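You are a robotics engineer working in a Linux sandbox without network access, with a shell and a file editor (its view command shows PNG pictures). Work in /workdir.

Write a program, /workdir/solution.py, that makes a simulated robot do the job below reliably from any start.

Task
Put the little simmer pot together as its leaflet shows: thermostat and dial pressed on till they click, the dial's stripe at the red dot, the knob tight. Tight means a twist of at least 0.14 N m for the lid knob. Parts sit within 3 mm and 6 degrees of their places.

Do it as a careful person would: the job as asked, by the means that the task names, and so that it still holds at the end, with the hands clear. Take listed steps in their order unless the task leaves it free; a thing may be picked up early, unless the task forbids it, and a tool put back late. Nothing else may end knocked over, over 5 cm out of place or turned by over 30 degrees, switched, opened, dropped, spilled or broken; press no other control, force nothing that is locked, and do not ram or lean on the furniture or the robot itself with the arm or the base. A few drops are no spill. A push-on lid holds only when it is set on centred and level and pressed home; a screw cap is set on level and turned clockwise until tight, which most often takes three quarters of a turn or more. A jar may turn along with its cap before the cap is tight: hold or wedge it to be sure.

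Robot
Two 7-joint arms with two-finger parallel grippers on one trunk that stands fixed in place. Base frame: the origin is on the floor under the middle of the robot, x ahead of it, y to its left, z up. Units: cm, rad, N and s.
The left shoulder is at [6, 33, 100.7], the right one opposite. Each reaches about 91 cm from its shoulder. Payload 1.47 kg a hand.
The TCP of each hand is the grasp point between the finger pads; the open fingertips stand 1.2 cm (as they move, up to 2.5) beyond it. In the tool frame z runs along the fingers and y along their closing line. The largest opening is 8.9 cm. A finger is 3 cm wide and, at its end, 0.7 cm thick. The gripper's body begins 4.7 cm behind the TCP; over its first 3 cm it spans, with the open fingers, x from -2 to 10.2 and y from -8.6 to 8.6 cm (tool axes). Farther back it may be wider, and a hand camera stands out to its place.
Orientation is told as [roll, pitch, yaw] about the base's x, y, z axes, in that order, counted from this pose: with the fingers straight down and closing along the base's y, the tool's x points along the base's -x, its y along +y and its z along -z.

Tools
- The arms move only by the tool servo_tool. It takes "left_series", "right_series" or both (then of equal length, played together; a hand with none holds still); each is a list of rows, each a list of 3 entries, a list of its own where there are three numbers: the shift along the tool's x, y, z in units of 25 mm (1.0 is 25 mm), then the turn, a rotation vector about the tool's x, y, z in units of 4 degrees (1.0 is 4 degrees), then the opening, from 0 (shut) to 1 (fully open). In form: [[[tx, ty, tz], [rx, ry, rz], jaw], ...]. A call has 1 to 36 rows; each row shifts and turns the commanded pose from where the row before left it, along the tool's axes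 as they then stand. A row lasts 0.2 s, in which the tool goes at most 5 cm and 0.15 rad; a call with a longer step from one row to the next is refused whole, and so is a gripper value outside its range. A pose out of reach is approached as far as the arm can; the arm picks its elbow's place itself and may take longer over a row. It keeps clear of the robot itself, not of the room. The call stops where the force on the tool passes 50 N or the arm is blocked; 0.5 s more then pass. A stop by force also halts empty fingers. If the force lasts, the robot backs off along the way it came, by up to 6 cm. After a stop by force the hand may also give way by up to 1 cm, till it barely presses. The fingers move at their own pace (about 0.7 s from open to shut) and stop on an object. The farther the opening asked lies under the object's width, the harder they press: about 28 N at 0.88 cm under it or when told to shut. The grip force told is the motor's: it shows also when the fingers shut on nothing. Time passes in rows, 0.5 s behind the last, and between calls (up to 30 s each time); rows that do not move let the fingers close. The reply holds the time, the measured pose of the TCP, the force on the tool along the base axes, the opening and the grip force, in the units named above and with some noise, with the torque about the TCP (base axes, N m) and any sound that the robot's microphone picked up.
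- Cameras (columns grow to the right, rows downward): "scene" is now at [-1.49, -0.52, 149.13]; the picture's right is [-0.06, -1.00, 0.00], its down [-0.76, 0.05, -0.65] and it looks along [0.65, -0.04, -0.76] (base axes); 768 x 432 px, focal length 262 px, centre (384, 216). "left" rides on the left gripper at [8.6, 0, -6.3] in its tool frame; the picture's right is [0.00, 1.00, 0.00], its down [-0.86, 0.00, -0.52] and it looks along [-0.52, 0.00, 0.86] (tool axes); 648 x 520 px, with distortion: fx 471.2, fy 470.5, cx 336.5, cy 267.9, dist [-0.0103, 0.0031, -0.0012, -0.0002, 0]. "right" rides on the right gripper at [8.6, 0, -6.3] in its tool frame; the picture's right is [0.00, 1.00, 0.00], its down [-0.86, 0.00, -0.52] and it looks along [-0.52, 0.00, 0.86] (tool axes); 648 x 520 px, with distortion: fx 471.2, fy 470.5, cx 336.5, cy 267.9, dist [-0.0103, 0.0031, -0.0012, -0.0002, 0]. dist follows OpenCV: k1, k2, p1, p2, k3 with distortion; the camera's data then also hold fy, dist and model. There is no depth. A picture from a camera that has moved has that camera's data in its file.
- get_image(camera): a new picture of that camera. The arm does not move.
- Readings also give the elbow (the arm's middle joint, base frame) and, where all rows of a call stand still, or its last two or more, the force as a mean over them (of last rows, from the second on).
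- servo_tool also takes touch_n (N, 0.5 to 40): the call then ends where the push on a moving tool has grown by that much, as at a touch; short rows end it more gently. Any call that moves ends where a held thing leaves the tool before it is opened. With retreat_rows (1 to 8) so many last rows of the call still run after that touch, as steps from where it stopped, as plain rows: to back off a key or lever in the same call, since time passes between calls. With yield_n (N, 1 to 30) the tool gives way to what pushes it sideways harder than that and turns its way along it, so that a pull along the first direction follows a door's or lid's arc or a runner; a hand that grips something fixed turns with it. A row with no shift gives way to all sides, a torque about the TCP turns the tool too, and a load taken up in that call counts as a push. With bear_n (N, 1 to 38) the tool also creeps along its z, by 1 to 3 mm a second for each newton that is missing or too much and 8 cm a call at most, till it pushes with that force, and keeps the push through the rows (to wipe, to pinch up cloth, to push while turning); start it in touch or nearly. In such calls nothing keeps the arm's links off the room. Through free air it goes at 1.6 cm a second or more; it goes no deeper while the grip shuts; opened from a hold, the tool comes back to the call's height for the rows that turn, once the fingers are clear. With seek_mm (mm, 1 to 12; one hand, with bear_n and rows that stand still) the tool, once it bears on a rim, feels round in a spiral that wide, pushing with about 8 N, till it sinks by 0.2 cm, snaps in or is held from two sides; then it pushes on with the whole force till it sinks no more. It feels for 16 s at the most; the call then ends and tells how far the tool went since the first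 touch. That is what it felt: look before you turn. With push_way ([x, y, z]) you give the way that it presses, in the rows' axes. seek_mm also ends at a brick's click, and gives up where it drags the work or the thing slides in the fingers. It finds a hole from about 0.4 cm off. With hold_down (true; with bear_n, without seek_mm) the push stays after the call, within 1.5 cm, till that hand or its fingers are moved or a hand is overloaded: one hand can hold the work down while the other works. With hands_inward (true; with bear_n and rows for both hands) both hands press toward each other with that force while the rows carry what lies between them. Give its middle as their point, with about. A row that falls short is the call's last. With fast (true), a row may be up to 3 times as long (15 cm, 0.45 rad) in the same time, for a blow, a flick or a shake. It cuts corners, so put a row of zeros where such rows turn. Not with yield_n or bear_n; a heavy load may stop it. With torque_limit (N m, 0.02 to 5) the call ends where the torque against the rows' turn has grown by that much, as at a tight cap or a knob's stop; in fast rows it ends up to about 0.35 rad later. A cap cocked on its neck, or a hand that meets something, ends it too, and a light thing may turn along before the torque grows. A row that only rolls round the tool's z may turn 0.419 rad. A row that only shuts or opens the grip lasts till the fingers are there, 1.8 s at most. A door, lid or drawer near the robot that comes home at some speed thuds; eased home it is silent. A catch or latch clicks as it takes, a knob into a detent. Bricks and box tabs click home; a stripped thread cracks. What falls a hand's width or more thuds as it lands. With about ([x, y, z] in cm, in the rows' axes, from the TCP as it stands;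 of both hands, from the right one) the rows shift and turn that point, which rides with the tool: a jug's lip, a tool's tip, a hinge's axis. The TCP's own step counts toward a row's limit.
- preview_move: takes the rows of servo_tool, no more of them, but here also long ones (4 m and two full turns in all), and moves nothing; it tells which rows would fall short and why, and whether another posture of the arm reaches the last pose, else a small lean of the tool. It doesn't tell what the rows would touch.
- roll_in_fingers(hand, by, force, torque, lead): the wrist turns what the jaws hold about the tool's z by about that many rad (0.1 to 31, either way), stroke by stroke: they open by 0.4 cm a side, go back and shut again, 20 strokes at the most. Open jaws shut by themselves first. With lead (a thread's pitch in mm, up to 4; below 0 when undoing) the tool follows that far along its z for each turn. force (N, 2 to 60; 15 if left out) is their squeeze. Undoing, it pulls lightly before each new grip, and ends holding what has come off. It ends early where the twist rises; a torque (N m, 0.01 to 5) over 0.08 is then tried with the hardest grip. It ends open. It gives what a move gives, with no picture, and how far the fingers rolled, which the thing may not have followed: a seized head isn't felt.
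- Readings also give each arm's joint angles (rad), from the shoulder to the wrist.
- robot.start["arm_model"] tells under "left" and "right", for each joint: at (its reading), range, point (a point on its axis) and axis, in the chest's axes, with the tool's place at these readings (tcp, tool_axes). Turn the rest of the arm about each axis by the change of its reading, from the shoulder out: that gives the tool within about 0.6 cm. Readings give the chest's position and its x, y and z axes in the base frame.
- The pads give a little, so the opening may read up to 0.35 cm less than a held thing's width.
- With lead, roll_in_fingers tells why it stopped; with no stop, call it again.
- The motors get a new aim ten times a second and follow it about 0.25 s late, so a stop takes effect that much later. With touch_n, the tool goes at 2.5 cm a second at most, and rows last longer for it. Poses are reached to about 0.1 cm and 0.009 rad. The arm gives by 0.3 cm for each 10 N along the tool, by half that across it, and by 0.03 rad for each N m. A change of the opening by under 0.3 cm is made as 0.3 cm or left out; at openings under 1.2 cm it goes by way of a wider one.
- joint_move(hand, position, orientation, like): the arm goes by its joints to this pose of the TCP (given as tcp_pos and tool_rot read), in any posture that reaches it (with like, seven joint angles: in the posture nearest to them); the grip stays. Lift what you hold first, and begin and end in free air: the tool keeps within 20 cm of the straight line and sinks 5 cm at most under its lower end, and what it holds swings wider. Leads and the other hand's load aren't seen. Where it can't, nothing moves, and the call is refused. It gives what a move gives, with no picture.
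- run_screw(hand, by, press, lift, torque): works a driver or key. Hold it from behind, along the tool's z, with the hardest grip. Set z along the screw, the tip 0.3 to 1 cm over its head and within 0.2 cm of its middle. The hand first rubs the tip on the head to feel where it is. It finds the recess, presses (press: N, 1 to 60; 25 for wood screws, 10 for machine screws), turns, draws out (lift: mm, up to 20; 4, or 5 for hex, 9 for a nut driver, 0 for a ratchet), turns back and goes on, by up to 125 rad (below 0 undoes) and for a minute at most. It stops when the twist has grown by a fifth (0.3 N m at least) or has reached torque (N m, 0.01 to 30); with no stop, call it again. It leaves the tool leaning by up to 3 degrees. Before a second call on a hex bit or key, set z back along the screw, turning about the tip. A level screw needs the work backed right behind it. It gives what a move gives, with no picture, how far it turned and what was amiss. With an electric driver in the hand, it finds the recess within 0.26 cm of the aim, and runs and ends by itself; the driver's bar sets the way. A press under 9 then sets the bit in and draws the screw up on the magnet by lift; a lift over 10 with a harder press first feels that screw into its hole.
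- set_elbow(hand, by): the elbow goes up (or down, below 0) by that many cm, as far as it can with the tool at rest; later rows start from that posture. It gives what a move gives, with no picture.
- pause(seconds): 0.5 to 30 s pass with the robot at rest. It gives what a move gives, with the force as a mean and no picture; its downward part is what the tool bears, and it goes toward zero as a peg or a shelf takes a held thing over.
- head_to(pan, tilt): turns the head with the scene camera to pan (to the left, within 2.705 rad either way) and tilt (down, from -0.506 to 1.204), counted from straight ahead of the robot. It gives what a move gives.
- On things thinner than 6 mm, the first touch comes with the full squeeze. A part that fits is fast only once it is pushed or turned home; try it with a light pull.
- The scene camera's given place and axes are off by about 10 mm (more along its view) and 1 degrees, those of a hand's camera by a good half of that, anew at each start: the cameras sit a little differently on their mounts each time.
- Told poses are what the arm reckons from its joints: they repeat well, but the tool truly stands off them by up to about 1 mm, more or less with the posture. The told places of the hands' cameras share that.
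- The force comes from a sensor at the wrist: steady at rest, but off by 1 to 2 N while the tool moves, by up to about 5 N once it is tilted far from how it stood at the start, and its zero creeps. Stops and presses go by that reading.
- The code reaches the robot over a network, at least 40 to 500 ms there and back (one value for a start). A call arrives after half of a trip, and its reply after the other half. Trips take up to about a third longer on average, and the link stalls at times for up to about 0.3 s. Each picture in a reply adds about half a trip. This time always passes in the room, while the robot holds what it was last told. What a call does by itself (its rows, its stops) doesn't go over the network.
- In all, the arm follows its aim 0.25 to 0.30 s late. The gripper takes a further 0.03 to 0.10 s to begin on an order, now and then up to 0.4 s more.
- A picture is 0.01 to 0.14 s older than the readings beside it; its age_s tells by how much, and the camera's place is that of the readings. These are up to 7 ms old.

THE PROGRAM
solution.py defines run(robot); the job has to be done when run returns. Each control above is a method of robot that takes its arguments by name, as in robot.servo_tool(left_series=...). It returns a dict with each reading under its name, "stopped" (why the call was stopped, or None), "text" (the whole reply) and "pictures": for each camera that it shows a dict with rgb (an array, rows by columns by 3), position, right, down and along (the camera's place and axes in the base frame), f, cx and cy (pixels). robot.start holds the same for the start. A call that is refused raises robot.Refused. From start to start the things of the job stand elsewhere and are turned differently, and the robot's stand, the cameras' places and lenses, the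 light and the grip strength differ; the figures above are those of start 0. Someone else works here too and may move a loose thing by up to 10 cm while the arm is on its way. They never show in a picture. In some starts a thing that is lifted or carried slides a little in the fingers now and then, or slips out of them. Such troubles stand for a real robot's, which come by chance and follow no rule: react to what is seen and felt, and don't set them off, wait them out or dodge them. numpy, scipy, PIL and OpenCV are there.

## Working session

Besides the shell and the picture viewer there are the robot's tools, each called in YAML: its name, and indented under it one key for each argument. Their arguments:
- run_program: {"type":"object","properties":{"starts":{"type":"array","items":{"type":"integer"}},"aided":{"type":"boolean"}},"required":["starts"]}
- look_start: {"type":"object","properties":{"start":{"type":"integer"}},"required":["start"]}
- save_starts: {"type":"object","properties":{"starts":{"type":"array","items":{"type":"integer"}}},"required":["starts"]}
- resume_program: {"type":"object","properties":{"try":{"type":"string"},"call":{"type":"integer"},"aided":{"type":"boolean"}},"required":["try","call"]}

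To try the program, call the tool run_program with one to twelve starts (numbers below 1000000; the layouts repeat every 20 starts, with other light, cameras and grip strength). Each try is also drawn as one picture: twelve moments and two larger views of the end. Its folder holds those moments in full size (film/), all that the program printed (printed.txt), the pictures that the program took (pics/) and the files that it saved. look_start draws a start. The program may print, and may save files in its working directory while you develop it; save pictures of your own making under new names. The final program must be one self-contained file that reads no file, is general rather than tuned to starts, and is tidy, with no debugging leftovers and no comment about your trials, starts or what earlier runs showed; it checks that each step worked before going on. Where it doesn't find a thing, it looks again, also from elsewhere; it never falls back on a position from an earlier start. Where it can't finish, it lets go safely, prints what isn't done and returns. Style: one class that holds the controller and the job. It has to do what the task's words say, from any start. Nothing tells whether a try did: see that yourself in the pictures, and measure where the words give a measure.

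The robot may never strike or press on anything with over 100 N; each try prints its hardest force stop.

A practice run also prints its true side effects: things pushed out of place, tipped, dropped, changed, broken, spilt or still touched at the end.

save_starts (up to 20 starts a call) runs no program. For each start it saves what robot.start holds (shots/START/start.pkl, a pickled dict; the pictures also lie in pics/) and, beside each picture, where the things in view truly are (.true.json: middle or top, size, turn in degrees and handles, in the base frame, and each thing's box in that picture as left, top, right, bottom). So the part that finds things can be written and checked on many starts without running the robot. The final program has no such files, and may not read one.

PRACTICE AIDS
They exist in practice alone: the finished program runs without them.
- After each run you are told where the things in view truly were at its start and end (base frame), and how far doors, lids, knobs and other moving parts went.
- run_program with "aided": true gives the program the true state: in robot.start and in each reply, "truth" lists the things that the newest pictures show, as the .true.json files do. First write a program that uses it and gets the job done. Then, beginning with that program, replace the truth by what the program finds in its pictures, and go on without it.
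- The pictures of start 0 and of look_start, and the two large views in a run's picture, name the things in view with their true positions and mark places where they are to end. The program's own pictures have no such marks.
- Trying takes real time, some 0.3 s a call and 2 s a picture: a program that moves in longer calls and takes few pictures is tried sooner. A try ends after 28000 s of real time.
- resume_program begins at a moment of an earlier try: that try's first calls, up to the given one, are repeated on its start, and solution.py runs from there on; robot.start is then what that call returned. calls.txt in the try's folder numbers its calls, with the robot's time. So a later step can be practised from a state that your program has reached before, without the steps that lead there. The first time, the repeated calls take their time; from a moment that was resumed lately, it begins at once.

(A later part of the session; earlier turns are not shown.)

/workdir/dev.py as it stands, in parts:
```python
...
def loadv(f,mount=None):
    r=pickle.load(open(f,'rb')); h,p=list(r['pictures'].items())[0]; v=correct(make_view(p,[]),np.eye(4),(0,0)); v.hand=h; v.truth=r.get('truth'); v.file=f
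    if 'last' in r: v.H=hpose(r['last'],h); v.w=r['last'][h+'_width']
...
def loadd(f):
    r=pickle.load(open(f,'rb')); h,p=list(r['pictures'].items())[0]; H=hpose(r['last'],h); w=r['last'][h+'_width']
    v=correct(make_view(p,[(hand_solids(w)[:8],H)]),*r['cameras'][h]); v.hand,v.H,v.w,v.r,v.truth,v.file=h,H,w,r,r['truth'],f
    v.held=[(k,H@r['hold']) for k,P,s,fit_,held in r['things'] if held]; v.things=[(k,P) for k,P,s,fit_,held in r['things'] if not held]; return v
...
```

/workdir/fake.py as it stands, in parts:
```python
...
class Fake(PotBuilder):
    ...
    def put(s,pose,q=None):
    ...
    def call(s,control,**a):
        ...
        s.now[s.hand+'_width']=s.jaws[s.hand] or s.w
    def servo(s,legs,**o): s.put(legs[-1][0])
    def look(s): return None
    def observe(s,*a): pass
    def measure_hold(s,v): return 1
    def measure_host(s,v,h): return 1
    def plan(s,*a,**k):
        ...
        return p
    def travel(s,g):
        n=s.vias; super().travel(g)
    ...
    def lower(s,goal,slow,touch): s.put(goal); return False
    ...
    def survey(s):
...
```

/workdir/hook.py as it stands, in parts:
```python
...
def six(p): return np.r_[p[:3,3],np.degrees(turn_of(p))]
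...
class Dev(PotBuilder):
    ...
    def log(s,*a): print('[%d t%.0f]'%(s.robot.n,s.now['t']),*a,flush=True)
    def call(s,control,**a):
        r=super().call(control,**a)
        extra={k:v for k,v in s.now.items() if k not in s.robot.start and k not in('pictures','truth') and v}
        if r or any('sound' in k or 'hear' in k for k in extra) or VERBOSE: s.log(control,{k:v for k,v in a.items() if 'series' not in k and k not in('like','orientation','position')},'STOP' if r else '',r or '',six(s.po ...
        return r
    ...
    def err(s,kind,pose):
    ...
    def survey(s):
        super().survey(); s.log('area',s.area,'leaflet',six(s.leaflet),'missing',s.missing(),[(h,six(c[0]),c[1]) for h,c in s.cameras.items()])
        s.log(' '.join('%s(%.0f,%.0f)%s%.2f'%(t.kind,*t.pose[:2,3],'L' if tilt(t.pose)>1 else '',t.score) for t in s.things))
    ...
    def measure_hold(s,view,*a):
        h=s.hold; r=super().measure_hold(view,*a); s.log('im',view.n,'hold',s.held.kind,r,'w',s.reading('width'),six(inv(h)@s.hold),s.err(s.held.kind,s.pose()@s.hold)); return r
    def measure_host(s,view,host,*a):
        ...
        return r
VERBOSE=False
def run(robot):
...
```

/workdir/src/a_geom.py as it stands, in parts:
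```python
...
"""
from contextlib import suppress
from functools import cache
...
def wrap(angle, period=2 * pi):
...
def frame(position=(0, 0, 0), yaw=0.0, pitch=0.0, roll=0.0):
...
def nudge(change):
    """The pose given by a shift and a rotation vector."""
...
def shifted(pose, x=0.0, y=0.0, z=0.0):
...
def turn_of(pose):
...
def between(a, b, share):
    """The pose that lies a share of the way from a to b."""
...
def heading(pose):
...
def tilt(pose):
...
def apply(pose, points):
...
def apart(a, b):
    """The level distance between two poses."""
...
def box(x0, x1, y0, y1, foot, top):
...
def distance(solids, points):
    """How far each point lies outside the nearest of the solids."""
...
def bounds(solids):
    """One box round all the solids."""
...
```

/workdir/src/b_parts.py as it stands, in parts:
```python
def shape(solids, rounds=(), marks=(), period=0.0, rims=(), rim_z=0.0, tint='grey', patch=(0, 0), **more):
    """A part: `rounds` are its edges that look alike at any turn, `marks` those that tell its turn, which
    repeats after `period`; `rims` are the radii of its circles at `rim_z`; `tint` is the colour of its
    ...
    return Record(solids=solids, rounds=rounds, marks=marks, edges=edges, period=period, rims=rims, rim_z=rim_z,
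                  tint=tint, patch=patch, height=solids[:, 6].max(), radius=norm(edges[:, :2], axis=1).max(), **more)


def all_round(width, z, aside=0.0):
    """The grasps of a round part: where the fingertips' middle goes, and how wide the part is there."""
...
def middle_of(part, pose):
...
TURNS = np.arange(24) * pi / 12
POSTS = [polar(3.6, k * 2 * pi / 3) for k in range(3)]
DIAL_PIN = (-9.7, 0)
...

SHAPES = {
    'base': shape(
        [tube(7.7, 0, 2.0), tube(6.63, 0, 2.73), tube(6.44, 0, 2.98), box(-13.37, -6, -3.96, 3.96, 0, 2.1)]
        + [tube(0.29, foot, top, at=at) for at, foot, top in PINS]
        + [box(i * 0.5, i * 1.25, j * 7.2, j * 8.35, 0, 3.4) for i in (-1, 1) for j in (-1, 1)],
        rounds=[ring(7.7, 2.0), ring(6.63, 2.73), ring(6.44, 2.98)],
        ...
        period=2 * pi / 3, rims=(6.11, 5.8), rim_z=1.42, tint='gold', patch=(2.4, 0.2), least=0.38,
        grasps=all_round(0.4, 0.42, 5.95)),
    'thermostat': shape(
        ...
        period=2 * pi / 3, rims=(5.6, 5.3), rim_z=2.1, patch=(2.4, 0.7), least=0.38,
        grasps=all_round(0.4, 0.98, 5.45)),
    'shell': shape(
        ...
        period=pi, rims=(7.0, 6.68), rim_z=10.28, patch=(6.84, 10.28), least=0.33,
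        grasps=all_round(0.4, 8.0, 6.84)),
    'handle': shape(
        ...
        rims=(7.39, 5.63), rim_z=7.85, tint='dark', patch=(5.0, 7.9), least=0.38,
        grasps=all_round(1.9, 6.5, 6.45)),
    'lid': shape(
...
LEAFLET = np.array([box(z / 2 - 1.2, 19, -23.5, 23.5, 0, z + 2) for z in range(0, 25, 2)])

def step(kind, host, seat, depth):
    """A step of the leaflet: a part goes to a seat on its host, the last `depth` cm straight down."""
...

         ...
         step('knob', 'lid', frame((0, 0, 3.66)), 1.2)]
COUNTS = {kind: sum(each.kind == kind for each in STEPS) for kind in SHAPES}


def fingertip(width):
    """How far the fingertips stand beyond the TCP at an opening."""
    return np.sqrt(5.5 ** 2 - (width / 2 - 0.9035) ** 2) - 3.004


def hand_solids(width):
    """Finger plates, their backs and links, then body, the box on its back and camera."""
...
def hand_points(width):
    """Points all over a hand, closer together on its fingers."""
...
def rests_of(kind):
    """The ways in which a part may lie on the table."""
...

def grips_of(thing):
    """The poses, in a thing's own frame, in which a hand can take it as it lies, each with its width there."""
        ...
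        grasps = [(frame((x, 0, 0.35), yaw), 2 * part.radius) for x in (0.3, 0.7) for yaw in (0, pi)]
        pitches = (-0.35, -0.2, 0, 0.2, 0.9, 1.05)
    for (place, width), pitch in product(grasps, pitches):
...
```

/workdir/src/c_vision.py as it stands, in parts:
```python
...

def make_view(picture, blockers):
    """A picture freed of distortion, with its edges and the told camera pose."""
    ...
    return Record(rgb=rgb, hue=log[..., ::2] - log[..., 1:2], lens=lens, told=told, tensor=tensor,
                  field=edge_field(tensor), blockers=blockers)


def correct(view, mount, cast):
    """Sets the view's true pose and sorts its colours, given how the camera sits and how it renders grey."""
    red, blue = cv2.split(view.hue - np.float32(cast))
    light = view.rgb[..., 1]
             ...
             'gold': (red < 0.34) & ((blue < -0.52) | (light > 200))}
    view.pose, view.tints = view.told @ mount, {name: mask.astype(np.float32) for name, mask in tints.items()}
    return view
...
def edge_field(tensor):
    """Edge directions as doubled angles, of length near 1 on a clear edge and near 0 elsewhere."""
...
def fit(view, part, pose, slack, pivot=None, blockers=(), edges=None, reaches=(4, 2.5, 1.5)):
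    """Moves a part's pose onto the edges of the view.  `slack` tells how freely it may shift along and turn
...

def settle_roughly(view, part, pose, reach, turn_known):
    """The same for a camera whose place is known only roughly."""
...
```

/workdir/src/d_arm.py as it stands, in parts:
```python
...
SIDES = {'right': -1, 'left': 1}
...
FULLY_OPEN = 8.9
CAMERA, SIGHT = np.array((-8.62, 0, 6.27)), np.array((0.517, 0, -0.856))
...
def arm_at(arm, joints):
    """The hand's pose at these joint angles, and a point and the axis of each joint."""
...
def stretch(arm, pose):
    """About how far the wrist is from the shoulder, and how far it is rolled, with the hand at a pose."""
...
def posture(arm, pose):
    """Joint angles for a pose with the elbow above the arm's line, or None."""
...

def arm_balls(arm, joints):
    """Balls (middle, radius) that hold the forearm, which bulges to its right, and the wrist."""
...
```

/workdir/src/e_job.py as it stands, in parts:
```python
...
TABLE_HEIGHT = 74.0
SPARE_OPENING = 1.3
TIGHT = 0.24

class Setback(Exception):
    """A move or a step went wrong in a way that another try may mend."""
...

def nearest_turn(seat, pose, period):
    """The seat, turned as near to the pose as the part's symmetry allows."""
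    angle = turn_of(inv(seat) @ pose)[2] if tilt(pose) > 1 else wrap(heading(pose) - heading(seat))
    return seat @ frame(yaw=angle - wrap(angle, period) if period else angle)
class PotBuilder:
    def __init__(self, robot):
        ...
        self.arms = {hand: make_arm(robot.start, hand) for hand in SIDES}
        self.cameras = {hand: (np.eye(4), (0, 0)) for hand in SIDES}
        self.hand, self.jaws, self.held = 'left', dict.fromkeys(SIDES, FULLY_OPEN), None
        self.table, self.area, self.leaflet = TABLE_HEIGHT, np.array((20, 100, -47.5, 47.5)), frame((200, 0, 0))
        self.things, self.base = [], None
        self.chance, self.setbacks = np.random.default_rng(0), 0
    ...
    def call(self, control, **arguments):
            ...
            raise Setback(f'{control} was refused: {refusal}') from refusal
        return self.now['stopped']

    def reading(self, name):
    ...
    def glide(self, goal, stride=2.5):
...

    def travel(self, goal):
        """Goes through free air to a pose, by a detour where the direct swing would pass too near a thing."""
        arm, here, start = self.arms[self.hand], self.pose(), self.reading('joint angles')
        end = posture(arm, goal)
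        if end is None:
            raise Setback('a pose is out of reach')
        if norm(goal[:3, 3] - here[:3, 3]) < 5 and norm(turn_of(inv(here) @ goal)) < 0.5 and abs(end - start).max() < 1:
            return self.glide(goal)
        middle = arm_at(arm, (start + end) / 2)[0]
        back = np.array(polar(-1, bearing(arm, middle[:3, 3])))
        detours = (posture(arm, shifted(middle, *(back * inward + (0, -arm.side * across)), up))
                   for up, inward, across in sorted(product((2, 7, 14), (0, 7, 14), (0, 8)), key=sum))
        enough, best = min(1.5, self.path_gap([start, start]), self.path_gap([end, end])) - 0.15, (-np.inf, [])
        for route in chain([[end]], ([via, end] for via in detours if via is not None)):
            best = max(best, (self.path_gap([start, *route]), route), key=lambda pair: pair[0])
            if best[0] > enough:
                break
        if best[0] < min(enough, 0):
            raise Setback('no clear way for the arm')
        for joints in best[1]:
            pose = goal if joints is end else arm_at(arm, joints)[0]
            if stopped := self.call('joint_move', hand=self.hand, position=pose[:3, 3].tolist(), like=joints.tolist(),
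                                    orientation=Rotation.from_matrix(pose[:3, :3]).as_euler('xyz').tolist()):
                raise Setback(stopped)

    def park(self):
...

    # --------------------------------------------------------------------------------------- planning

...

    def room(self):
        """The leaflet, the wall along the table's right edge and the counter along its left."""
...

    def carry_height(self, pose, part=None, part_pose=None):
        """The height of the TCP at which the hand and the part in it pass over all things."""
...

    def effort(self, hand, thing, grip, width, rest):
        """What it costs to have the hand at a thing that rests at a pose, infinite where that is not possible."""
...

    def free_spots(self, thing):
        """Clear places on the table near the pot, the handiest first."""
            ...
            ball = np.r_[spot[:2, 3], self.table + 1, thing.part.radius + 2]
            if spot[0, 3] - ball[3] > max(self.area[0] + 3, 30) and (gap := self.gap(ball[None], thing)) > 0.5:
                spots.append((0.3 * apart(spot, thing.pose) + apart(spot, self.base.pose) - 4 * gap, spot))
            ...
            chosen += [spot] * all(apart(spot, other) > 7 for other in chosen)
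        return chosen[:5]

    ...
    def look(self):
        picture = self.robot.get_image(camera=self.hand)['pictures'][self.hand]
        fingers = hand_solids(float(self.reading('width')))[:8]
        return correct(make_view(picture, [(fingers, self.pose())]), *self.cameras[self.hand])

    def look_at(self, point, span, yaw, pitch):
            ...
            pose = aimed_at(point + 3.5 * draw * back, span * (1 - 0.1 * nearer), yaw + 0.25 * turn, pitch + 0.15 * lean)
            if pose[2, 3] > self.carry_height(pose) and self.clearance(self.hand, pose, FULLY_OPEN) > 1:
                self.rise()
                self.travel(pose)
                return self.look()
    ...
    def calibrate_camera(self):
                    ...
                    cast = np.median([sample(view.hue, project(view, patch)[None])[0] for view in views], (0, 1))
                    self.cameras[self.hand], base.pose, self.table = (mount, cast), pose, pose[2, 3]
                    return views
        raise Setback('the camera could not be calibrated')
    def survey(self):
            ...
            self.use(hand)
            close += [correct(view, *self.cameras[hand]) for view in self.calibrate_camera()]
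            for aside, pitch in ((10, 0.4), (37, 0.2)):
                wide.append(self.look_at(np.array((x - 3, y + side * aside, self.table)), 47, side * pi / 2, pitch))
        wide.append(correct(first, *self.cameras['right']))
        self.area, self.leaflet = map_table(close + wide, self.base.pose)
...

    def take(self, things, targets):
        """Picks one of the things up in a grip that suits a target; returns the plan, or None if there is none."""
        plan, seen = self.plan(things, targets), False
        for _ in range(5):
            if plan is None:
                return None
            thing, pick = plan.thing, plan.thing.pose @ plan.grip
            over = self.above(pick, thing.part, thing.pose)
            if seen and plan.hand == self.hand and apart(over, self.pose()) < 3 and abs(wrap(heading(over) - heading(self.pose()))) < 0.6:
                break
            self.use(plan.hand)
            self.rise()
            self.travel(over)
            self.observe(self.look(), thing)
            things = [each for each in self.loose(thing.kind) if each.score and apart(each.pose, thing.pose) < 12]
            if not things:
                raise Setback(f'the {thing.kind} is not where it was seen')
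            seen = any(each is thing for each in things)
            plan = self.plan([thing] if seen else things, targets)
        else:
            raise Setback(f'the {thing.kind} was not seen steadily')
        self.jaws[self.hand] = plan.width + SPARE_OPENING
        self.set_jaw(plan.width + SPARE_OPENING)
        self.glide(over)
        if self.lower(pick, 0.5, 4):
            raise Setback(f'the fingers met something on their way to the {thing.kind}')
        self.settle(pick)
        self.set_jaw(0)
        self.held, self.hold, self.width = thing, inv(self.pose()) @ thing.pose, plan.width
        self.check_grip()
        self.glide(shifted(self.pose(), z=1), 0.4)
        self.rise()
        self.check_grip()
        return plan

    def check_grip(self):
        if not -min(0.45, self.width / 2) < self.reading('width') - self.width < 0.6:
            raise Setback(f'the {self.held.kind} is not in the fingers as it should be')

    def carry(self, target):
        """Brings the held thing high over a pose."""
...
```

View /workdir/v/a.png

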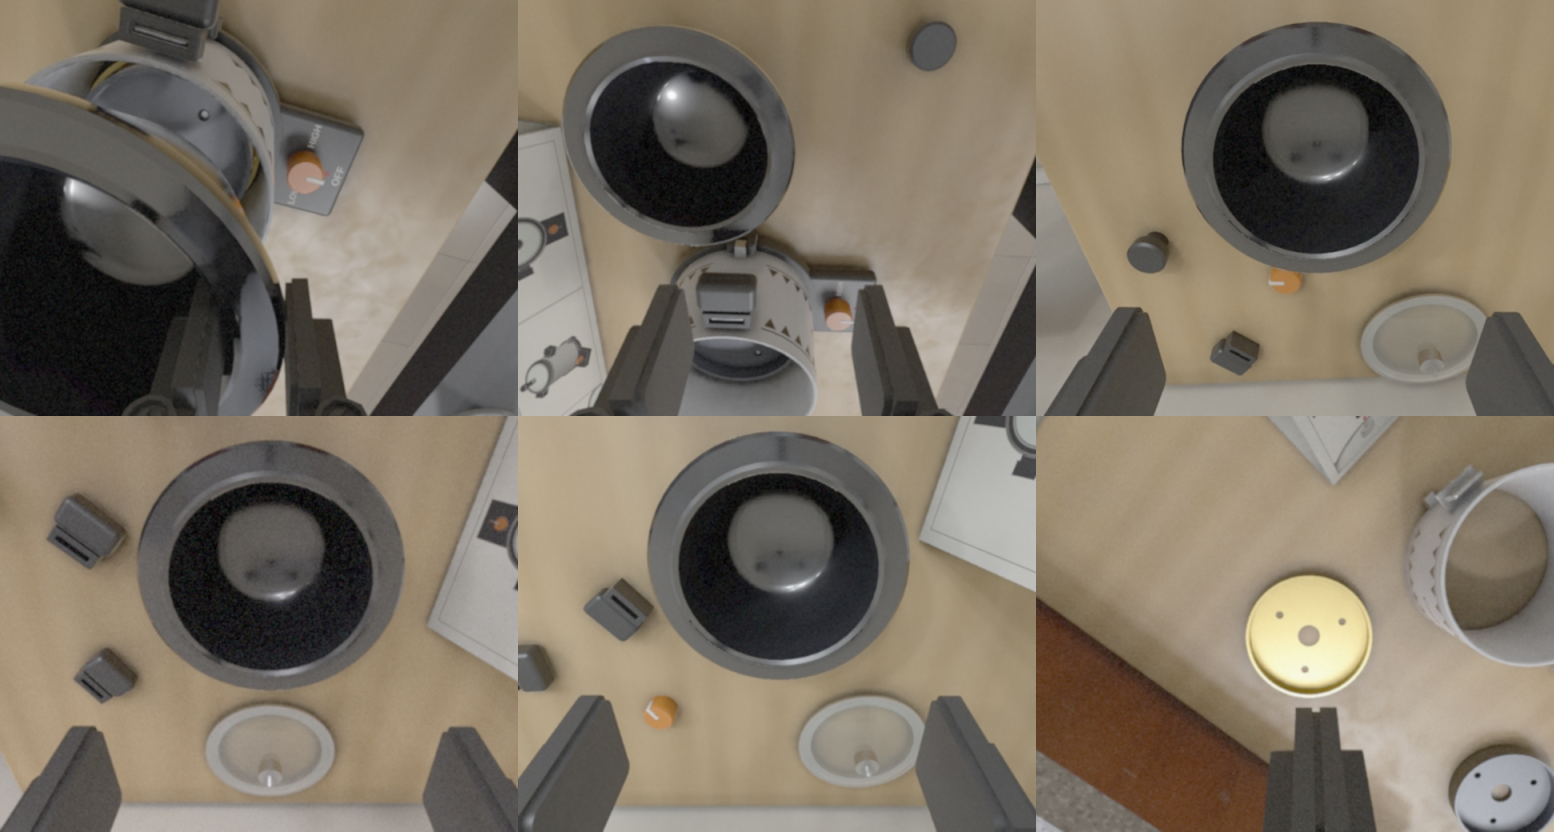

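```bash
cd /workdir; python3 - <<'E'
s=open('src/b_parts.py').read()
a=s.index("def step("); b=s.index("COUNTS =")
s=s[:a]+'''def step(kind, host, seat, depth, finish=None):
    """A step of the leaflet: a part goes to a seat on its host, the last `depth` cm straight down."""
    return Record(kind=kind, host=host, seat=seat, depth=depth, finish=finish)


STEPS = [step('dial', 'base', frame((*DIAL_PIN, 2.3), pi), 1.0, 'click'),
         step('shield', 'base', frame((0, 0, 3.0)), 2.7),
         step('thermostat', 'base', frame((0, 0, 3.1)), 1.2, 'click'),
         *[step('spacer', 'base', frame((*at, 3.17)), 2.5) for at in POSTS],
         step('plate', 'base', frame((0, 0, 4.97)), 0.8),
         step('shell', 'base', frame((0, 0, 2.17), pi / 2), 5.0),
         *[step('handle', 'shell', frame(yaw=yaw) @ frame((9.02, 0, 7.7)), 2.7) for yaw in (0, pi)],
         step('crock', 'shell', frame((0, 0, 3.5)), 7.2),
         step('lid', 'crock', frame((0, 0, 7.45)), 1.0),
         step('knob', 'lid', frame((0, 0, 4.2)), 0.8, 'screw')]
'''+s[b:]
s=s.replace("pitches = (-0.35, -0.2, 0, 0.2, 0.9, 1.05)","pitches = (-0.6, -0.45, -0.3, -0.15, 0, 0.2, 0.7, 0.85, 1)")
open('src/b_parts.py','w').write(s)

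s=open('src/c_vision.py').read()
s=s.replace('''def correct(view, mount, cast):
    """Sets the view's true pose and sorts its colours, given how the camera sits and how it renders grey."""
    red, blue = cv2.split(view.hue - np.float32(cast))''','''def correct(view, camera):
    """Sets the view's true pose and sorts its colours, given how the camera sits and how it renders grey."""
    red, blue = cv2.split(view.hue - np.float32(camera.cast))''')
s=s.replace("view.pose, view.tints = view.told @ mount, {name: mask.astype(np.float32) for name, mask in tints.items()}",
"view.pose = frame(camera.offset) @ view.told @ camera.mount\n    view.tints = {name: mask.astype(np.float32) for name, mask in tints.items()}")
s=s.replace("def make_view(picture, blockers):","def make_view(picture, hand, width):")
s=s.replace("field=edge_field(tensor), blockers=blockers)","field=edge_field(tensor), hand=hand, blockers=[(hand_solids(width)[:8], hand)])")
s=s.replace('''def settle_roughly''','''def fit_freely(view, part, pose, slack, pivot, blockers=()):
    """Like `fit`, but it also begins from poses that lie off along each of the wider slacks."""
    offsets = [side * amount * axis for axis, amount, wide in zip(np.eye(6), slack, 3 * [0.1] + 3 * [0.03])
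               for side in (-2, -1, 1, 2) if amount > wide]
    starts = [pivot @ nudge(offset) @ inv(pivot) @ pose for offset in [np.zeros(6), *offsets]]
    fits = [fit(view, part, start, slack, pivot, blockers, reaches=(7, 4, 2.5)) for start in starts]

    def merit(pair):
        change = inv(pivot) @ pair[0] @ inv(pose) @ pivot
        return pair[1] - 0.006 * norm(np.r_[change[:3, 3], turn_of(change)] / slack) ** 2

    return fit(view, part, max(fits, key=merit)[0], slack, pivot, blockers, reaches=(2.5, 1.5))


def settle_roughly''',1)
open('src/c_vision.py','w').write(s)

s=open('src/e_job.py').read()
s=s.replace("self.cameras = {hand: (np.eye(4), (0, 0)) for hand in SIDES}","self.cameras = {hand: Record(mount=np.eye(4), offset=np.zeros(3), cast=(0, 0)) for hand in SIDES}")
s=s.replace("self.things, self.base = [], None","self.things, self.base, self.efforts, self.parked, self.sounds = [], None, {}, False, []")
s=s.replace("        return self.now['stopped']\n","        self.sounds += re.findall('snap|pop', str(self.now.get('heard')))\n        return self.now['stopped']\n")
a=s.index("    def travel("); b=s.index("    # --------------------------------------------------------------------------------------- planning")
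s=s[:a]+'''    def travel(self, goal):
        """Lifts the hand clear and goes through free air to a pose."""
        arm, here = self.arms[self.hand], self.pose()
        if apart(goal, here) < 8 and norm(turn_of(inv(here) @ goal)) < 0.6 and self.clear_between(here, goal):
            return self.glide(goal)
        self.rise()
        for joints in self.route(goal):
            pose = arm_at(arm, joints)[0]
            try:
                stopped = self.call('joint_move', hand=self.hand, position=pose[:3, 3].tolist(), like=joints.tolist(),
                                    orientation=Rotation.from_matrix(pose[:3, :3]).as_euler('xyz').tolist())
            except Setback:
                stopped = self.servo([(arm_at(arm, each)[0], 4) for each in swing(self.reading('joint angles'), joints)])
            if stopped:
                raise Setback(stopped)

    def park(self):
        self.travel(frame((33, 31 * SIDES[self.hand], self.table + 40), pi))

    def use(self, hand):
        if hand != self.hand:
            self.park()
            self.hand, self.parked = hand, True

'''+s[b:]
a=s.index("    def room("); b=s.index("    def carry_height")
s=s[:a]+'''    def room(self, hand):
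        """The leaflet, the wall at the table's right edge, the counter at its left, and the other arm."""
        right, left = self.area[2:]
        others = [box(-50, 200, right - 50, right + 0.3, -99, 200), box(-50, 200, left - 0.3, left + 50, -99, 27)]
        others += [box(-20, 44, -23 * SIDES[hand], -50 * SIDES[hand], 37, 90)] * self.parked
        return [(LEAFLET, self.leaflet), (np.array(others), frame((0, 0, self.table)))]

    def gap(self, hand, balls, *but):
        """How near balls (middle, radius) come to the room and the things."""
        least = 3.0
        for solids, pose in self.room(hand) + self.bodies(*but):
            points = apply(inv(pose), balls[:, :3])
            near = distance(bounds(solids), points) - balls[:, 3] < least
            if near.any():
                least = min(least, (distance(solids, points[near]) - balls[near, 3]).min())
        return least

    def clearance(self, hand, pose, width, *but, joints=None, load=()):
        """How near an arm comes to anything with its hand at a pose; below zero also where it is out of reach."""
        arm, points = self.arms[hand], apply(pose, np.vstack([hand_points(round(width, 1)), *load]))
        if points[:, 2].min() < self.table + 0.2 or (joints is None and (joints := posture(arm, pose)) is None):
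            return -9.0
        return self.gap(hand, np.vstack([np.c_[points, np.zeros(len(points))], arm_balls(arm, joints)]), *but)

    def moving_clearance(self, pose, joints=None):
        load = [apply(self.hold, self.held.part.edges[::3, :3])] if self.held else []
        return self.clearance(self.hand, pose, float(self.reading('width')), joints=joints, load=load)

    def clear_between(self, here, goal):
        rolls = [stretch(self.arms[self.hand], pose)[1] for pose in (here, goal)]
        return np.ptp(rolls) < 1 and all(self.moving_clearance(between(here, goal, k / 5)) > 0.25 for k in range(6))

    def route(self, goal):
        """Postures on a way to the goal, by a detour where the direct swing would pass too near a thing."""
        arm, start = self.arms[self.hand], self.reading('joint angles')
        end = posture(arm, goal)
        if end is None:
            raise Setback('a pose is out of reach')

        def gap_along(*postures):
            return min(self.moving_clearance(arm_at(arm, joints)[0], joints)
                       for a, b in zip(postures, postures[1:]) for joints in swing(a, b))

        def detours():
            yield [end]
            for up, back, across in sorted(product((3, 8, 14), (0, 8, -8, 16), (0, 8, 16)), key=norm):
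                for shares in ((0.5,), (0.1, 0.9)):
                    poses = [arm_at(arm, start + share * (end - start))[0] for share in shares]
                    vias = [posture(arm, shifted(pose, -back, -arm.side * across, up)) for pose in poses]
                    if all(via is not None for via in vias):
                        yield [*vias, end]

        enough, best = min(1.5, gap_along(start, start), gap_along(end, end)) - 0.2, (-np.inf, [])
        for route in detours():
            best = max(best, (gap_along(start, *route), route), key=lambda pair: pair[0])
            if best[0] > enough:
                break
        if best[0] < min(enough, 0):
            raise Setback('no clear way for the arm')
        return best[1]

'''+s[b:]
a=s.index("    def effort("); b=s.index("    def free_spots")
s=s[:a]+'''    def effort(self, way, rest):
        """What it costs to hold a thing that way where it rests at a pose, infinite where that is not possible."""
        hand, thing, pose, opening = way.hand, way.thing, rest @ way.grip, way.width + SPARE_OPENING
        key = (hand, id(thing), way.width, *pose.round(2).ravel())
        if key not in self.efforts:
            gap = self.clearance(hand, pose, opening, thing)
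            possible = gap > 0.25 and self.clearance(hand, self.above(pose, thing.part, rest), opening, thing) > 0.25
            self.efforts[key] = self.strain(hand, pose) + 1.5 * max(1.2 - gap, 0) if possible else np.inf
        return self.efforts[key]

    def plan(self, things, targets):
        """A good way to take one of the things to one of the target poses, or None."""
        ways = [way for thing in things for way in ways_to_hold(thing, thing.pose)]
        here, plans, self.efforts = self.pose(), [], {}
        for way in ways:
            pick = way.thing.pose @ way.grip
            way.cost = 0.15 * abs(wrap(heading(pick) - heading(here))) if way.hand == self.hand else 0.6
            way.cost += self.setbacks * self.chance.uniform(0, 0.3) + 0.02 * apart(pick, targets[0])
            way.rank = way.cost + self.strain(way.hand, pick) + min(
                self.strain(way.hand, target @ way.grip) for target in targets[::len(targets) // 13 + 1])
        for way in sorted(ways, key=lambda each: each.rank):
            way.cost += self.effort(way, way.thing.pose)
            if way.cost < np.inf:
                costs = [self.effort(way, target) + 0.1 * abs(wrap(heading(target) - heading(way.thing.pose)))
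                         for target in targets]
                way.cost, way.target = way.cost + min(costs), targets[np.argmin(costs)]
                plans += [way] * bool(way.cost < np.inf)
            if len(plans) > 25:
                break
        return min(plans, key=lambda each: each.cost, default=None)

    def stopovers(self, thing, rest, goals):
        """Poses on clear places of the table from which a thing that rests like that can go to one of the goals."""
        self.efforts = {}
        ways = [way for way in ways_to_hold(thing, rest) if any(self.effort(way, goal) < 3.5 for goal in goals)]
        poses = [spot @ frame(yaw=yaw) @ rest for spot in self.free_spots(thing) for yaw in TURNS[::2]]
        return [pose for pose in poses if any(self.effort(way, pose) < 3.5 for way in ways)]

'''+s[b:]
s=s.replace("self.gap(ball[None], thing)","self.gap(self.hand, ball[None], thing)")
s=s.replace("return chosen[:5]","return chosen[:7]")
s=s.replace('''        fingers = hand_solids(float(self.reading('width')))[:8]
        return correct(make_view(picture, [(fingers, self.pose())]), *self.cameras[self.hand])''','''        return correct(make_view(picture, self.pose(), float(self.reading('width'))), self.cameras[self.hand])''')
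s=s.replace('''            if pose[2, 3] > self.carry_height(pose) and self.clearance(self.hand, pose, FULLY_OPEN) > 1:
                self.rise()
''','''            pose = shifted(pose, z=max(self.carry_height(pose) - pose[2, 3], 0))
            if self.moving_clearance(pose) > 1:
''')
s=s.replace('''                    self.cameras[self.hand], base.pose, self.table = (mount, cast), pose, pose[2, 3]
''','''                    offset = np.mean([apply(view.hand, CAMERA) - view.told[:3, 3] for view in views], 0)
                    self.cameras[self.hand] = Record(mount=mount, offset=offset, cast=cast)
                    base.pose, self.table = shifted(pose, *offset), pose[2, 3] + offset[2]
''')
s=s.replace("correct(view, *self.cameras[hand])","correct(view, self.cameras[hand])").replace("correct(first, *self.cameras['right'])","correct(first, self.cameras['right'])")
a=s.index("    def take(")
s=s[:a]+'''    def take(self, things, targets):
        """Picks one of the things up in a way that suits a target; returns that way, or None if there is none."""
        way = self.plan(things, targets)
        for _ in range(5):
            if way is None:
                return None
            thing, pick = way.thing, way.thing.pose @ way.grip
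            self.use(way.hand)
            self.observe(self.look_at(middle_of(thing.part, thing.pose), 19 + 1.2 * thing.part.radius, heading(pick),
                                      max(-np.arcsin(pick[2, 0]), 0)), thing)
            things = [each for each in self.loose(thing.kind) if each.score and apart(each.pose, thing.pose) < 12]
            if not things:
                raise Setback(f'the {thing.kind} is not where it was seen')
            seen = any(each is thing for each in things)
            way = self.plan([thing] if seen else things, targets)
            if seen and way and way.hand == self.hand:
                self.grasp(way)
                self.glide(shifted(self.pose(), z=1), 0.4)
                self.rise()
                self.check_grip()
                return way
        raise Setback(f'the {thing.kind} was not seen steadily')

    def grasp(self, way):
        """Shuts the fingers on a thing and sees how it sits in them."""
        thing, pick = way.thing, way.thing.pose @ way.grip
        self.set_jaw(way.width + SPARE_OPENING)
        self.travel(self.above(pick, None, None))
        if self.lower(pick, 0.5, 4):
            raise Setback(f'the fingers met something on their way to the {thing.kind}')
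        self.settle(pick)
        self.set_jaw(0)
        self.held, self.hold, self.width = thing, inv(self.pose()) @ thing.pose, way.width
        self.check_grip()
        self.measure_hold(self.look(), (0.15, 0.08, 0.02, 0.02, 0.01, 0.1), frame(apply(self.pose(), PADS), heading(pick)))

    def check_grip(self):
        if not -min(0.45, self.width / 2) < self.reading('width') - self.width < 0.6:
            raise Setback(f'the {self.held.kind} is not in the fingers as it should be')

    def carry(self, target):
        """Brings the held thing high over a pose."""
        self.travel(self.above(target @ inv(self.hold), self.held.part, target))
        self.check_grip()

    def measure_hold(self, view, slack, pivot):
        pose, score = fit_freely(view, self.held.part, view.hand @ self.hold, slack, pivot)
        if score < 0.25:
            raise Setback(f'the {self.held.kind} is not seen in the fingers')
        self.hold = inv(view.hand) @ pose
        return score

    def measure_host(self, view, host):
        """Brings the pose of a fitted part, and of all that sits on it, up to date; tells how clearly it was seen."""
        blockers = self.bodies(host) + ([(self.held.part.solids, view.hand @ self.hold)] if self.held else [])
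        slack = (0.15, 0.15, 0.03, 0.001, 0.001, 0.01)
        pose, score = fit_freely(view, host.part, host.pose, slack, frame(host.pose[:3, 3]), blockers)
        if score > 0.35:
            self.move_pot(host, pose)
        return score

    def move_pot(self, host, pose):
        move, kinds = pose @ inv(host.pose), list(SHAPES)
        for thing in self.things:
            if thing.fitted and kinds.index(thing.kind) >= kinds.index(host.kind):
                thing.pose = move @ thing.pose

    def release(self):
        thing, self.held = self.held, None
        thing.pose = self.pose() @ self.hold
        self.set_jaw(self.width + SPARE_OPENING)
        self.glide(shifted(self.pose(), z=2), 0.7)
        self.rise()

    def set_down(self, target):
        self.carry(target)
        thing, goal = self.held, target @ inv(self.hold)
        self.lower(shifted(goal, z=-0.2), 1.0, 3)
        self.release()
        thing.pose = frame((*target[:2, 3], self.table), heading(target)) @ rests_of(thing.kind)[int(tilt(target) > 1)]

    def stage(self, things, seats):
        """Moves one of the things a stage nearer to lying so that it can be taken to a seat."""
        for thing in things:
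            targets = self.stopovers(thing, np.eye(4), seats)
            stages = [targets]
            if tilt(thing.pose) > 1:
                leaning = [frame((0, 0, thing.part.radius * np.sin(lean)), pitch=lean) for lean in (0.0, 0.15, 0.3)]
                targets = [target @ lean for target in targets for lean in leaning]
                stages = chain([targets], (self.stopovers(thing, rest, targets) for rest in rests_of(thing.kind)[1:]))
            for targets in stages:
                if targets and (way := self.take([thing], targets)):
                    return self.set_down(way.target)
        raise Setback(f'no way to take the {things[0].kind}')

    def fetch(self, step, host):
        """Takes a part of the step's kind in a way that suits its seat."""
        period = SHAPES[step.kind].period
        seats = [host.pose @ step.seat @ frame(yaw=yaw) for yaw in (np.arange(0, 6.2, period) if period else TURNS)]
        for _ in range(4):
            if not any(thing.score for thing in self.loose(step.kind)):
                self.search_for([step.kind], (self.loose(step.kind) or [host])[0].pose[:3, 3])
            things = [thing for thing in self.loose(step.kind) if thing.score]
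            if not things:
                raise Setback(f'no {step.kind} was found')
            if way := self.take(things, seats):
                return way
            self.stage(things, seats)
        raise Setback(f'no way to bring the {step.kind} to its place')

    def sink(self, seat):
        """Lowers the held part and tells whether it came down to its seat."""
        for touch in (4, 7):
            self.lower(shifted(seat, z=-0.45) @ inv(self.hold), 2.0, touch)
            if (self.pose() @ self.hold)[2, 3] < seat[2, 3] + 0.3:
                return True
        return False

    def insert(self, step, host, target):
        """Lines the held part up over its seat, as one picture shows both, and lowers it there."""
        part = self.held.part
        self.carry(target)
        for aside in ((0, 0), (0, 0), (0.15, 0), (-0.15, 0), (0, 0.15), (0, -0.15)):
            self.glide(shifted(target, z=step.depth + 1.2) @ inv(self.hold), 1.5)
            self.check_grip()
            view = self.look()
            self.measure_hold(view, part.play, frame(apply(view.hand, PADS), heading(view.hand)))
            self.measure_host(view, host)
            target = nearest_turn(host.pose @ step.seat, view.hand @ self.hold, part.period)
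            seat = shifted(target, *apply(frame(yaw=heading(view.hand)), (*aside, 0)))
            self.settle(shifted(seat, z=step.depth + 0.3) @ inv(self.hold))
            if self.sink(seat):
                return
            self.glide(shifted(seat, z=step.depth + 0.3) @ inv(self.hold), 0.5)
        raise Setback(f'the {step.kind} does not go down to its place')

    def inspect(self, step, thing, host):
        """Looks at a part that was let go on the pot; returns its seat and whether it sits there."""
        part = thing.part
        view = self.look_at(middle_of(part, thing.pose), 15 + 1.5 * part.radius, heading(self.pose()),
                            max(-np.arcsin(self.pose()[2, 0]), 0))
        self.measure_host(view, host)
        seat = nearest_turn(host.pose @ step.seat, thing.pose, part.period)
        slack = (0.2, 0.2, 0.08, 0.04, 0.04, 0.05 if part.radius < 3 else 0.02)
        thing.pose, thing.score = fit_freely(view, part, seat, slack, frame(middle_of(part, seat)), self.bodies(thing))
        if thing.score < 0.3:
            thing.score = 0
            raise Setback(f'the {thing.kind} is not seen in its place')
        off = inv(seat) @ thing.pose
        turned = abs(turn_of(off)[2]) if part.period else 0
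        return seat, norm(middle_of(part, off)[:2]) < 0.15 and off[2, 3] < 0.3 and max(tilt(off), turned) < 0.06

    def adjust(self, way, seat):
        """Takes hold of a part that sits a little off, and slides it to its seat."""
        self.grasp(way)
        high = max((self.pose() @ self.hold)[2, 3] - seat[2, 3], 0)
        self.servo([(shifted(seat, z=high + 0.05) @ inv(self.hold), 0.1)], touch_n=6)
        self.sink(seat)
        self.release()

    def click(self, thing):
        """Presses on a part with the shut fingers till it is heard to snap home."""
        self.set_jaw(0)
        hand, top = self.pose(), apply(thing.pose, (0, 0, thing.part.height))
        pitch = -np.arcsin(hand[2, 0])
        tip = (1.5 * np.sign(pitch) * (abs(pitch) > 0.07), 0, -fingertip(0))
        goal = frame(top, heading(hand), pitch * (abs(pitch) > 0.07)) @ frame(-np.array(tip))
        self.travel(self.above(goal, None, None))
        self.lower(shifted(goal, z=-0.4), 1.0, 3)
        for _ in range(8):
            if self.sounds[-1:] == ['snap'] or self.reading('force')[2] > 36:
                break
            self.glide(shifted(self.pose(), z=-0.3), 0.15)
        self.glide(shifted(self.pose(), z=3), 0.7)
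        self.set_jaw(3)
        if self.sounds[-1:] != ['snap']:
            raise Setback(f'the {thing.kind} did not click')

    def screw(self):
        pass

    def install(self, step):
        """Does one step of the leaflet and checks it."""
        host = next(thing for thing in self.things if thing.kind == step.host)
        way = self.fetch(step, host)
        thing, self.sounds = way.thing, []
        self.insert(step, host, way.target)
        if step.finish == 'screw':
            self.screw()
        self.release()
        for tries_left in (3, 2, 1, 0):
            seat, seated = self.inspect(step, thing, host)
            if seated:
                break
            if not tries_left:
                raise Setback(f'the {step.kind} does not stay in its place')
            self.adjust(way, seat)
        thing.pose = frame(thing.pose[:3, 3], heading(thing.pose))
        if step.finish == 'click':
            self.click(thing)
        thing.fitted = True

    def recover(self):
        """Lets go safely and lifts the hand clear."""
        if self.held and self.reading('width') > self.width / 2:
            self.set_down(self.free_spots(self.held)[0] @ frame(yaw=heading(self.pose() @ self.hold)))
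        elif self.held:
            self.held.score, self.held = 0, None
        self.rise()

    def build(self):
        self.survey()
        for step in STEPS:
            self.setbacks = 0
            for _ in range(4):
                try:
                    self.install(step)
                    break
                except Setback as setback:
                    print(setback)
                    self.setbacks += 1
                    self.recover()
            else:
                print('not done', step.kind)
                break
        self.park()


def run(robot):
    PotBuilder(robot).build()
'''
s=s.replace("def nearest_turn",'''def ways_to_hold(thing, rest):
    """The ways in which either hand can hold a thing that lies as `rest` does."""
    return [Record(thing=thing, hand=hand, grip=grip, width=width)
            for grip, width in grips_of(thing.kind, bool(tilt(rest) > 1)) for hand in SIDES]


def nearest_turn''',1)
s=s.replace("    angle = turn_of(inv(seat) @ pose)[2] if tilt(pose) > 1 else wrap(heading(pose) - heading(seat))","    angle = wrap(heading(pose) - heading(seat))")
open('src/e_job.py','w').write(s)

s=open('src/b_parts.py').read()
a=s.index("def grips_of")
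s=s[:a]+'''@cache
def grips_of(kind, lying):
    """The poses, in a part's own frame, in which a hand can take it, each with the part's width there."""
    part, pitches = SHAPES[kind], (0, 0.15, 0.3, 0.45, 0.6, 0.75, -0.15, -0.3)
    grasps, rest = part.grasps, rests_of(kind)[lying]
    if lying:
        grasps = [(frame((x, 0, 0.35), yaw), 2 * part.radius) for x in (0.3, 0.7) for yaw in (0, pi)]
        pitches = (-0.6, -0.45, -0.3, -0.15, 0, 0.2, 0.7, 0.85, 1)
    grips = []
    for (place, width), pitch in product(grasps, pitches):
        rise = fingertip(width) * np.cos(pitch) + 1.5 * abs(np.sin(pitch))
        grip = inv(rest) @ place @ frame((1.4 * np.sin(pitch), 0, rise), pitch=pitch)
        if distance(part.solids, apply(grip, hand_points(round(width + SPARE_OPENING, 1)))).min() > 0.15:
            grips.append((grip, width))
    return grips
'''
s=s.replace("\n\n\ndef fingertip","\nPADS = (0, 0, -1.6)\nSPARE_OPENING = 1.3\n\n\ndef fingertip")
s=s.replace("patch=(0, 0), **more):","patch=(0, 0),\n          play=(0.04, 0.03, 0.2, 0.005, 0.05, 0.02), **more):")
s=s.replace("tint=tint, patch=patch, height","tint=tint, patch=patch, play=play, height")
s=s.replace("grasps=all_round(1.9, 6.5, 6.45))","grasps=all_round(2.0, 6.5, 6.43), play=(0.04, 0.05, 0.2, 0.08, 0.04, 0.02))")
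for g in ("0.4, 0.42, 5.95","0.4, 0.98, 5.45","0.4, 8.0, 6.84"):
    s=s.replace("grasps=all_round(%s))"%g,"grasps=all_round(%s), play=RIM_PLAY)"%g)
s=s.replace("SHAPES = {","RIM_PLAY = (0.04, 0.04, 0.2, 0.02, 0.04, 0.015)\n\nSHAPES = {",1)
open('src/b_parts.py','w').write(s)
s=open('src/e_job.py').read().replace("SPARE_OPENING = 1.3\n",""); open('src/e_job.py','w').write(s)
s=open('src/d_arm.py').read()
s=s.replace("def arm_balls",'''def swing(start, end):
    return np.linspace(start, end, int(abs(end - start).max() / 0.12) + 2)


def arm_balls''',1); open('src/d_arm.py','w').write(s)
s=open('src/a_geom.py').read().replace("from contextlib","import re\nfrom contextlib"); open('src/a_geom.py','w').write(s)

s=open('fake.py').read()
s=s.replace("    def measure_hold(s,v): return 1\n","    def measure_hold(s,*a): return 1\n    def inspect(s,step,thing,host): return None,True\n    def click(s,t): pass\n    def screw(s,*a): pass\n")
s=s.replace("def servo(s,legs,**o): s.put(legs[-1][0])","def servo(s,legs,**o): s.put(legs[-1][0]); s.now[s.hand+'_width']=s.jaws[s.hand] or s.w")
open('fake.py','w').write(s)
s=open('dev.py').read()
s=s.replace("v=correct(make_view(p,[]),np.eye(4),(0,0));","v=correct(make_view(p,np.eye(4),8.8),Record(mount=np.eye(4),offset=(0,0,0),cast=(0,0)));")
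s=s.replace("v=correct(make_view(p,[(hand_solids(w)[:8],H)]),*r['cameras'][h]); v.hand,v.H","c=r['cameras'][h]; c=Record(mount=c[0],cast=c[1],offset=(0,0,0)) if isinstance(c,tuple) else c; v=correct(make_view(p,H,w),c); v.side,v.H")
open('dev.py','w').write(s)
s=open('hook.py').read()
s=s.replace("[(h,six(c[0]),c[1]) for h,c in s.cameras.items()]","[(h,six(c.mount),c.offset) for h,c in s.cameras.items()]")
s=s.replace("six(inv(h)@s.hold),s.err","six(frame((0,0,1.6))@s.hold@inv(h)@frame((0,0,-1.6))),s.err")
s=s.replace("        if r or any('sound' in k or 'hear' in k for k in extra) or VERBOSE: s.log(control,{k:v for k,v in a.items() if 'series' not in k and k not in('like','orientation','position')},'STOP' if r else '',r or '',six(s.pose()),'F',s.reading('force'),'w',s.reading('width'),extra)",
"        if (r and 'as much as was asked' not in r) or s.now.get('heard') or VERBOSE: s.log(control,'STOP '+r[:110] if r else '',six(s.pose()),'F',s.reading('force'),'w',s.reading('width'),'HEARD',s.now.get('heard'))")
s=s.replace("        r=super().call(control,**a)\n","        try: r=super().call(control,**a)\n        except Setback as e: s.log('REFUSED',e,a.get('position'),a.get('like')); raise\n")
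s=s.replace("VERBOSE=False",'''    def inspect(s,step,thing,host):
        seat,ok=super().inspect(step,thing,host); o=inv(seat)@thing.pose; s.log('im',s.view.n,'inspect',thing.kind,'OK' if ok else 'BAD',thing.score,middle_of(thing.part,o)-(0,0,thing.part.height/2),six(o)[3:],s.err(thing.kind,thing.pose)); return seat,ok
VERBOSE=False''')
open('hook.py','w').write(s)
E
(python3 fake.py 0 1 2 3 4 5 6 7 8 9 > f1.txt 2>&1 &) ; python3 fake.py 10 11 12 13 14 15 16 17 18 19 > f2.txt 2>&1; sleep 25; cat f1.txt f2.txt
```

```text
Traceback (most recent call last):
  File "/workdir/fake.py", line 53, in <module>
    try: b.build()
         ~~~~~~~^^
  File "<string>", line 1338, in build
  File "<string>", line 1308, in install
  File "<string>", line 1248, in insert
AttributeError: 'NoneType' object has no attribute 'hand'
Traceback (most recent call last):
  File "/workdir/fake.py", line 53, in <module>
    try: b.build()
         ~~~~~~~^^
  File "<string>", line 1338, in build
  File "<string>", line 1308, in install
  File "<string>", line 1248, in insert
AttributeError: 'NoneType' object has no attribute 'hand'
```

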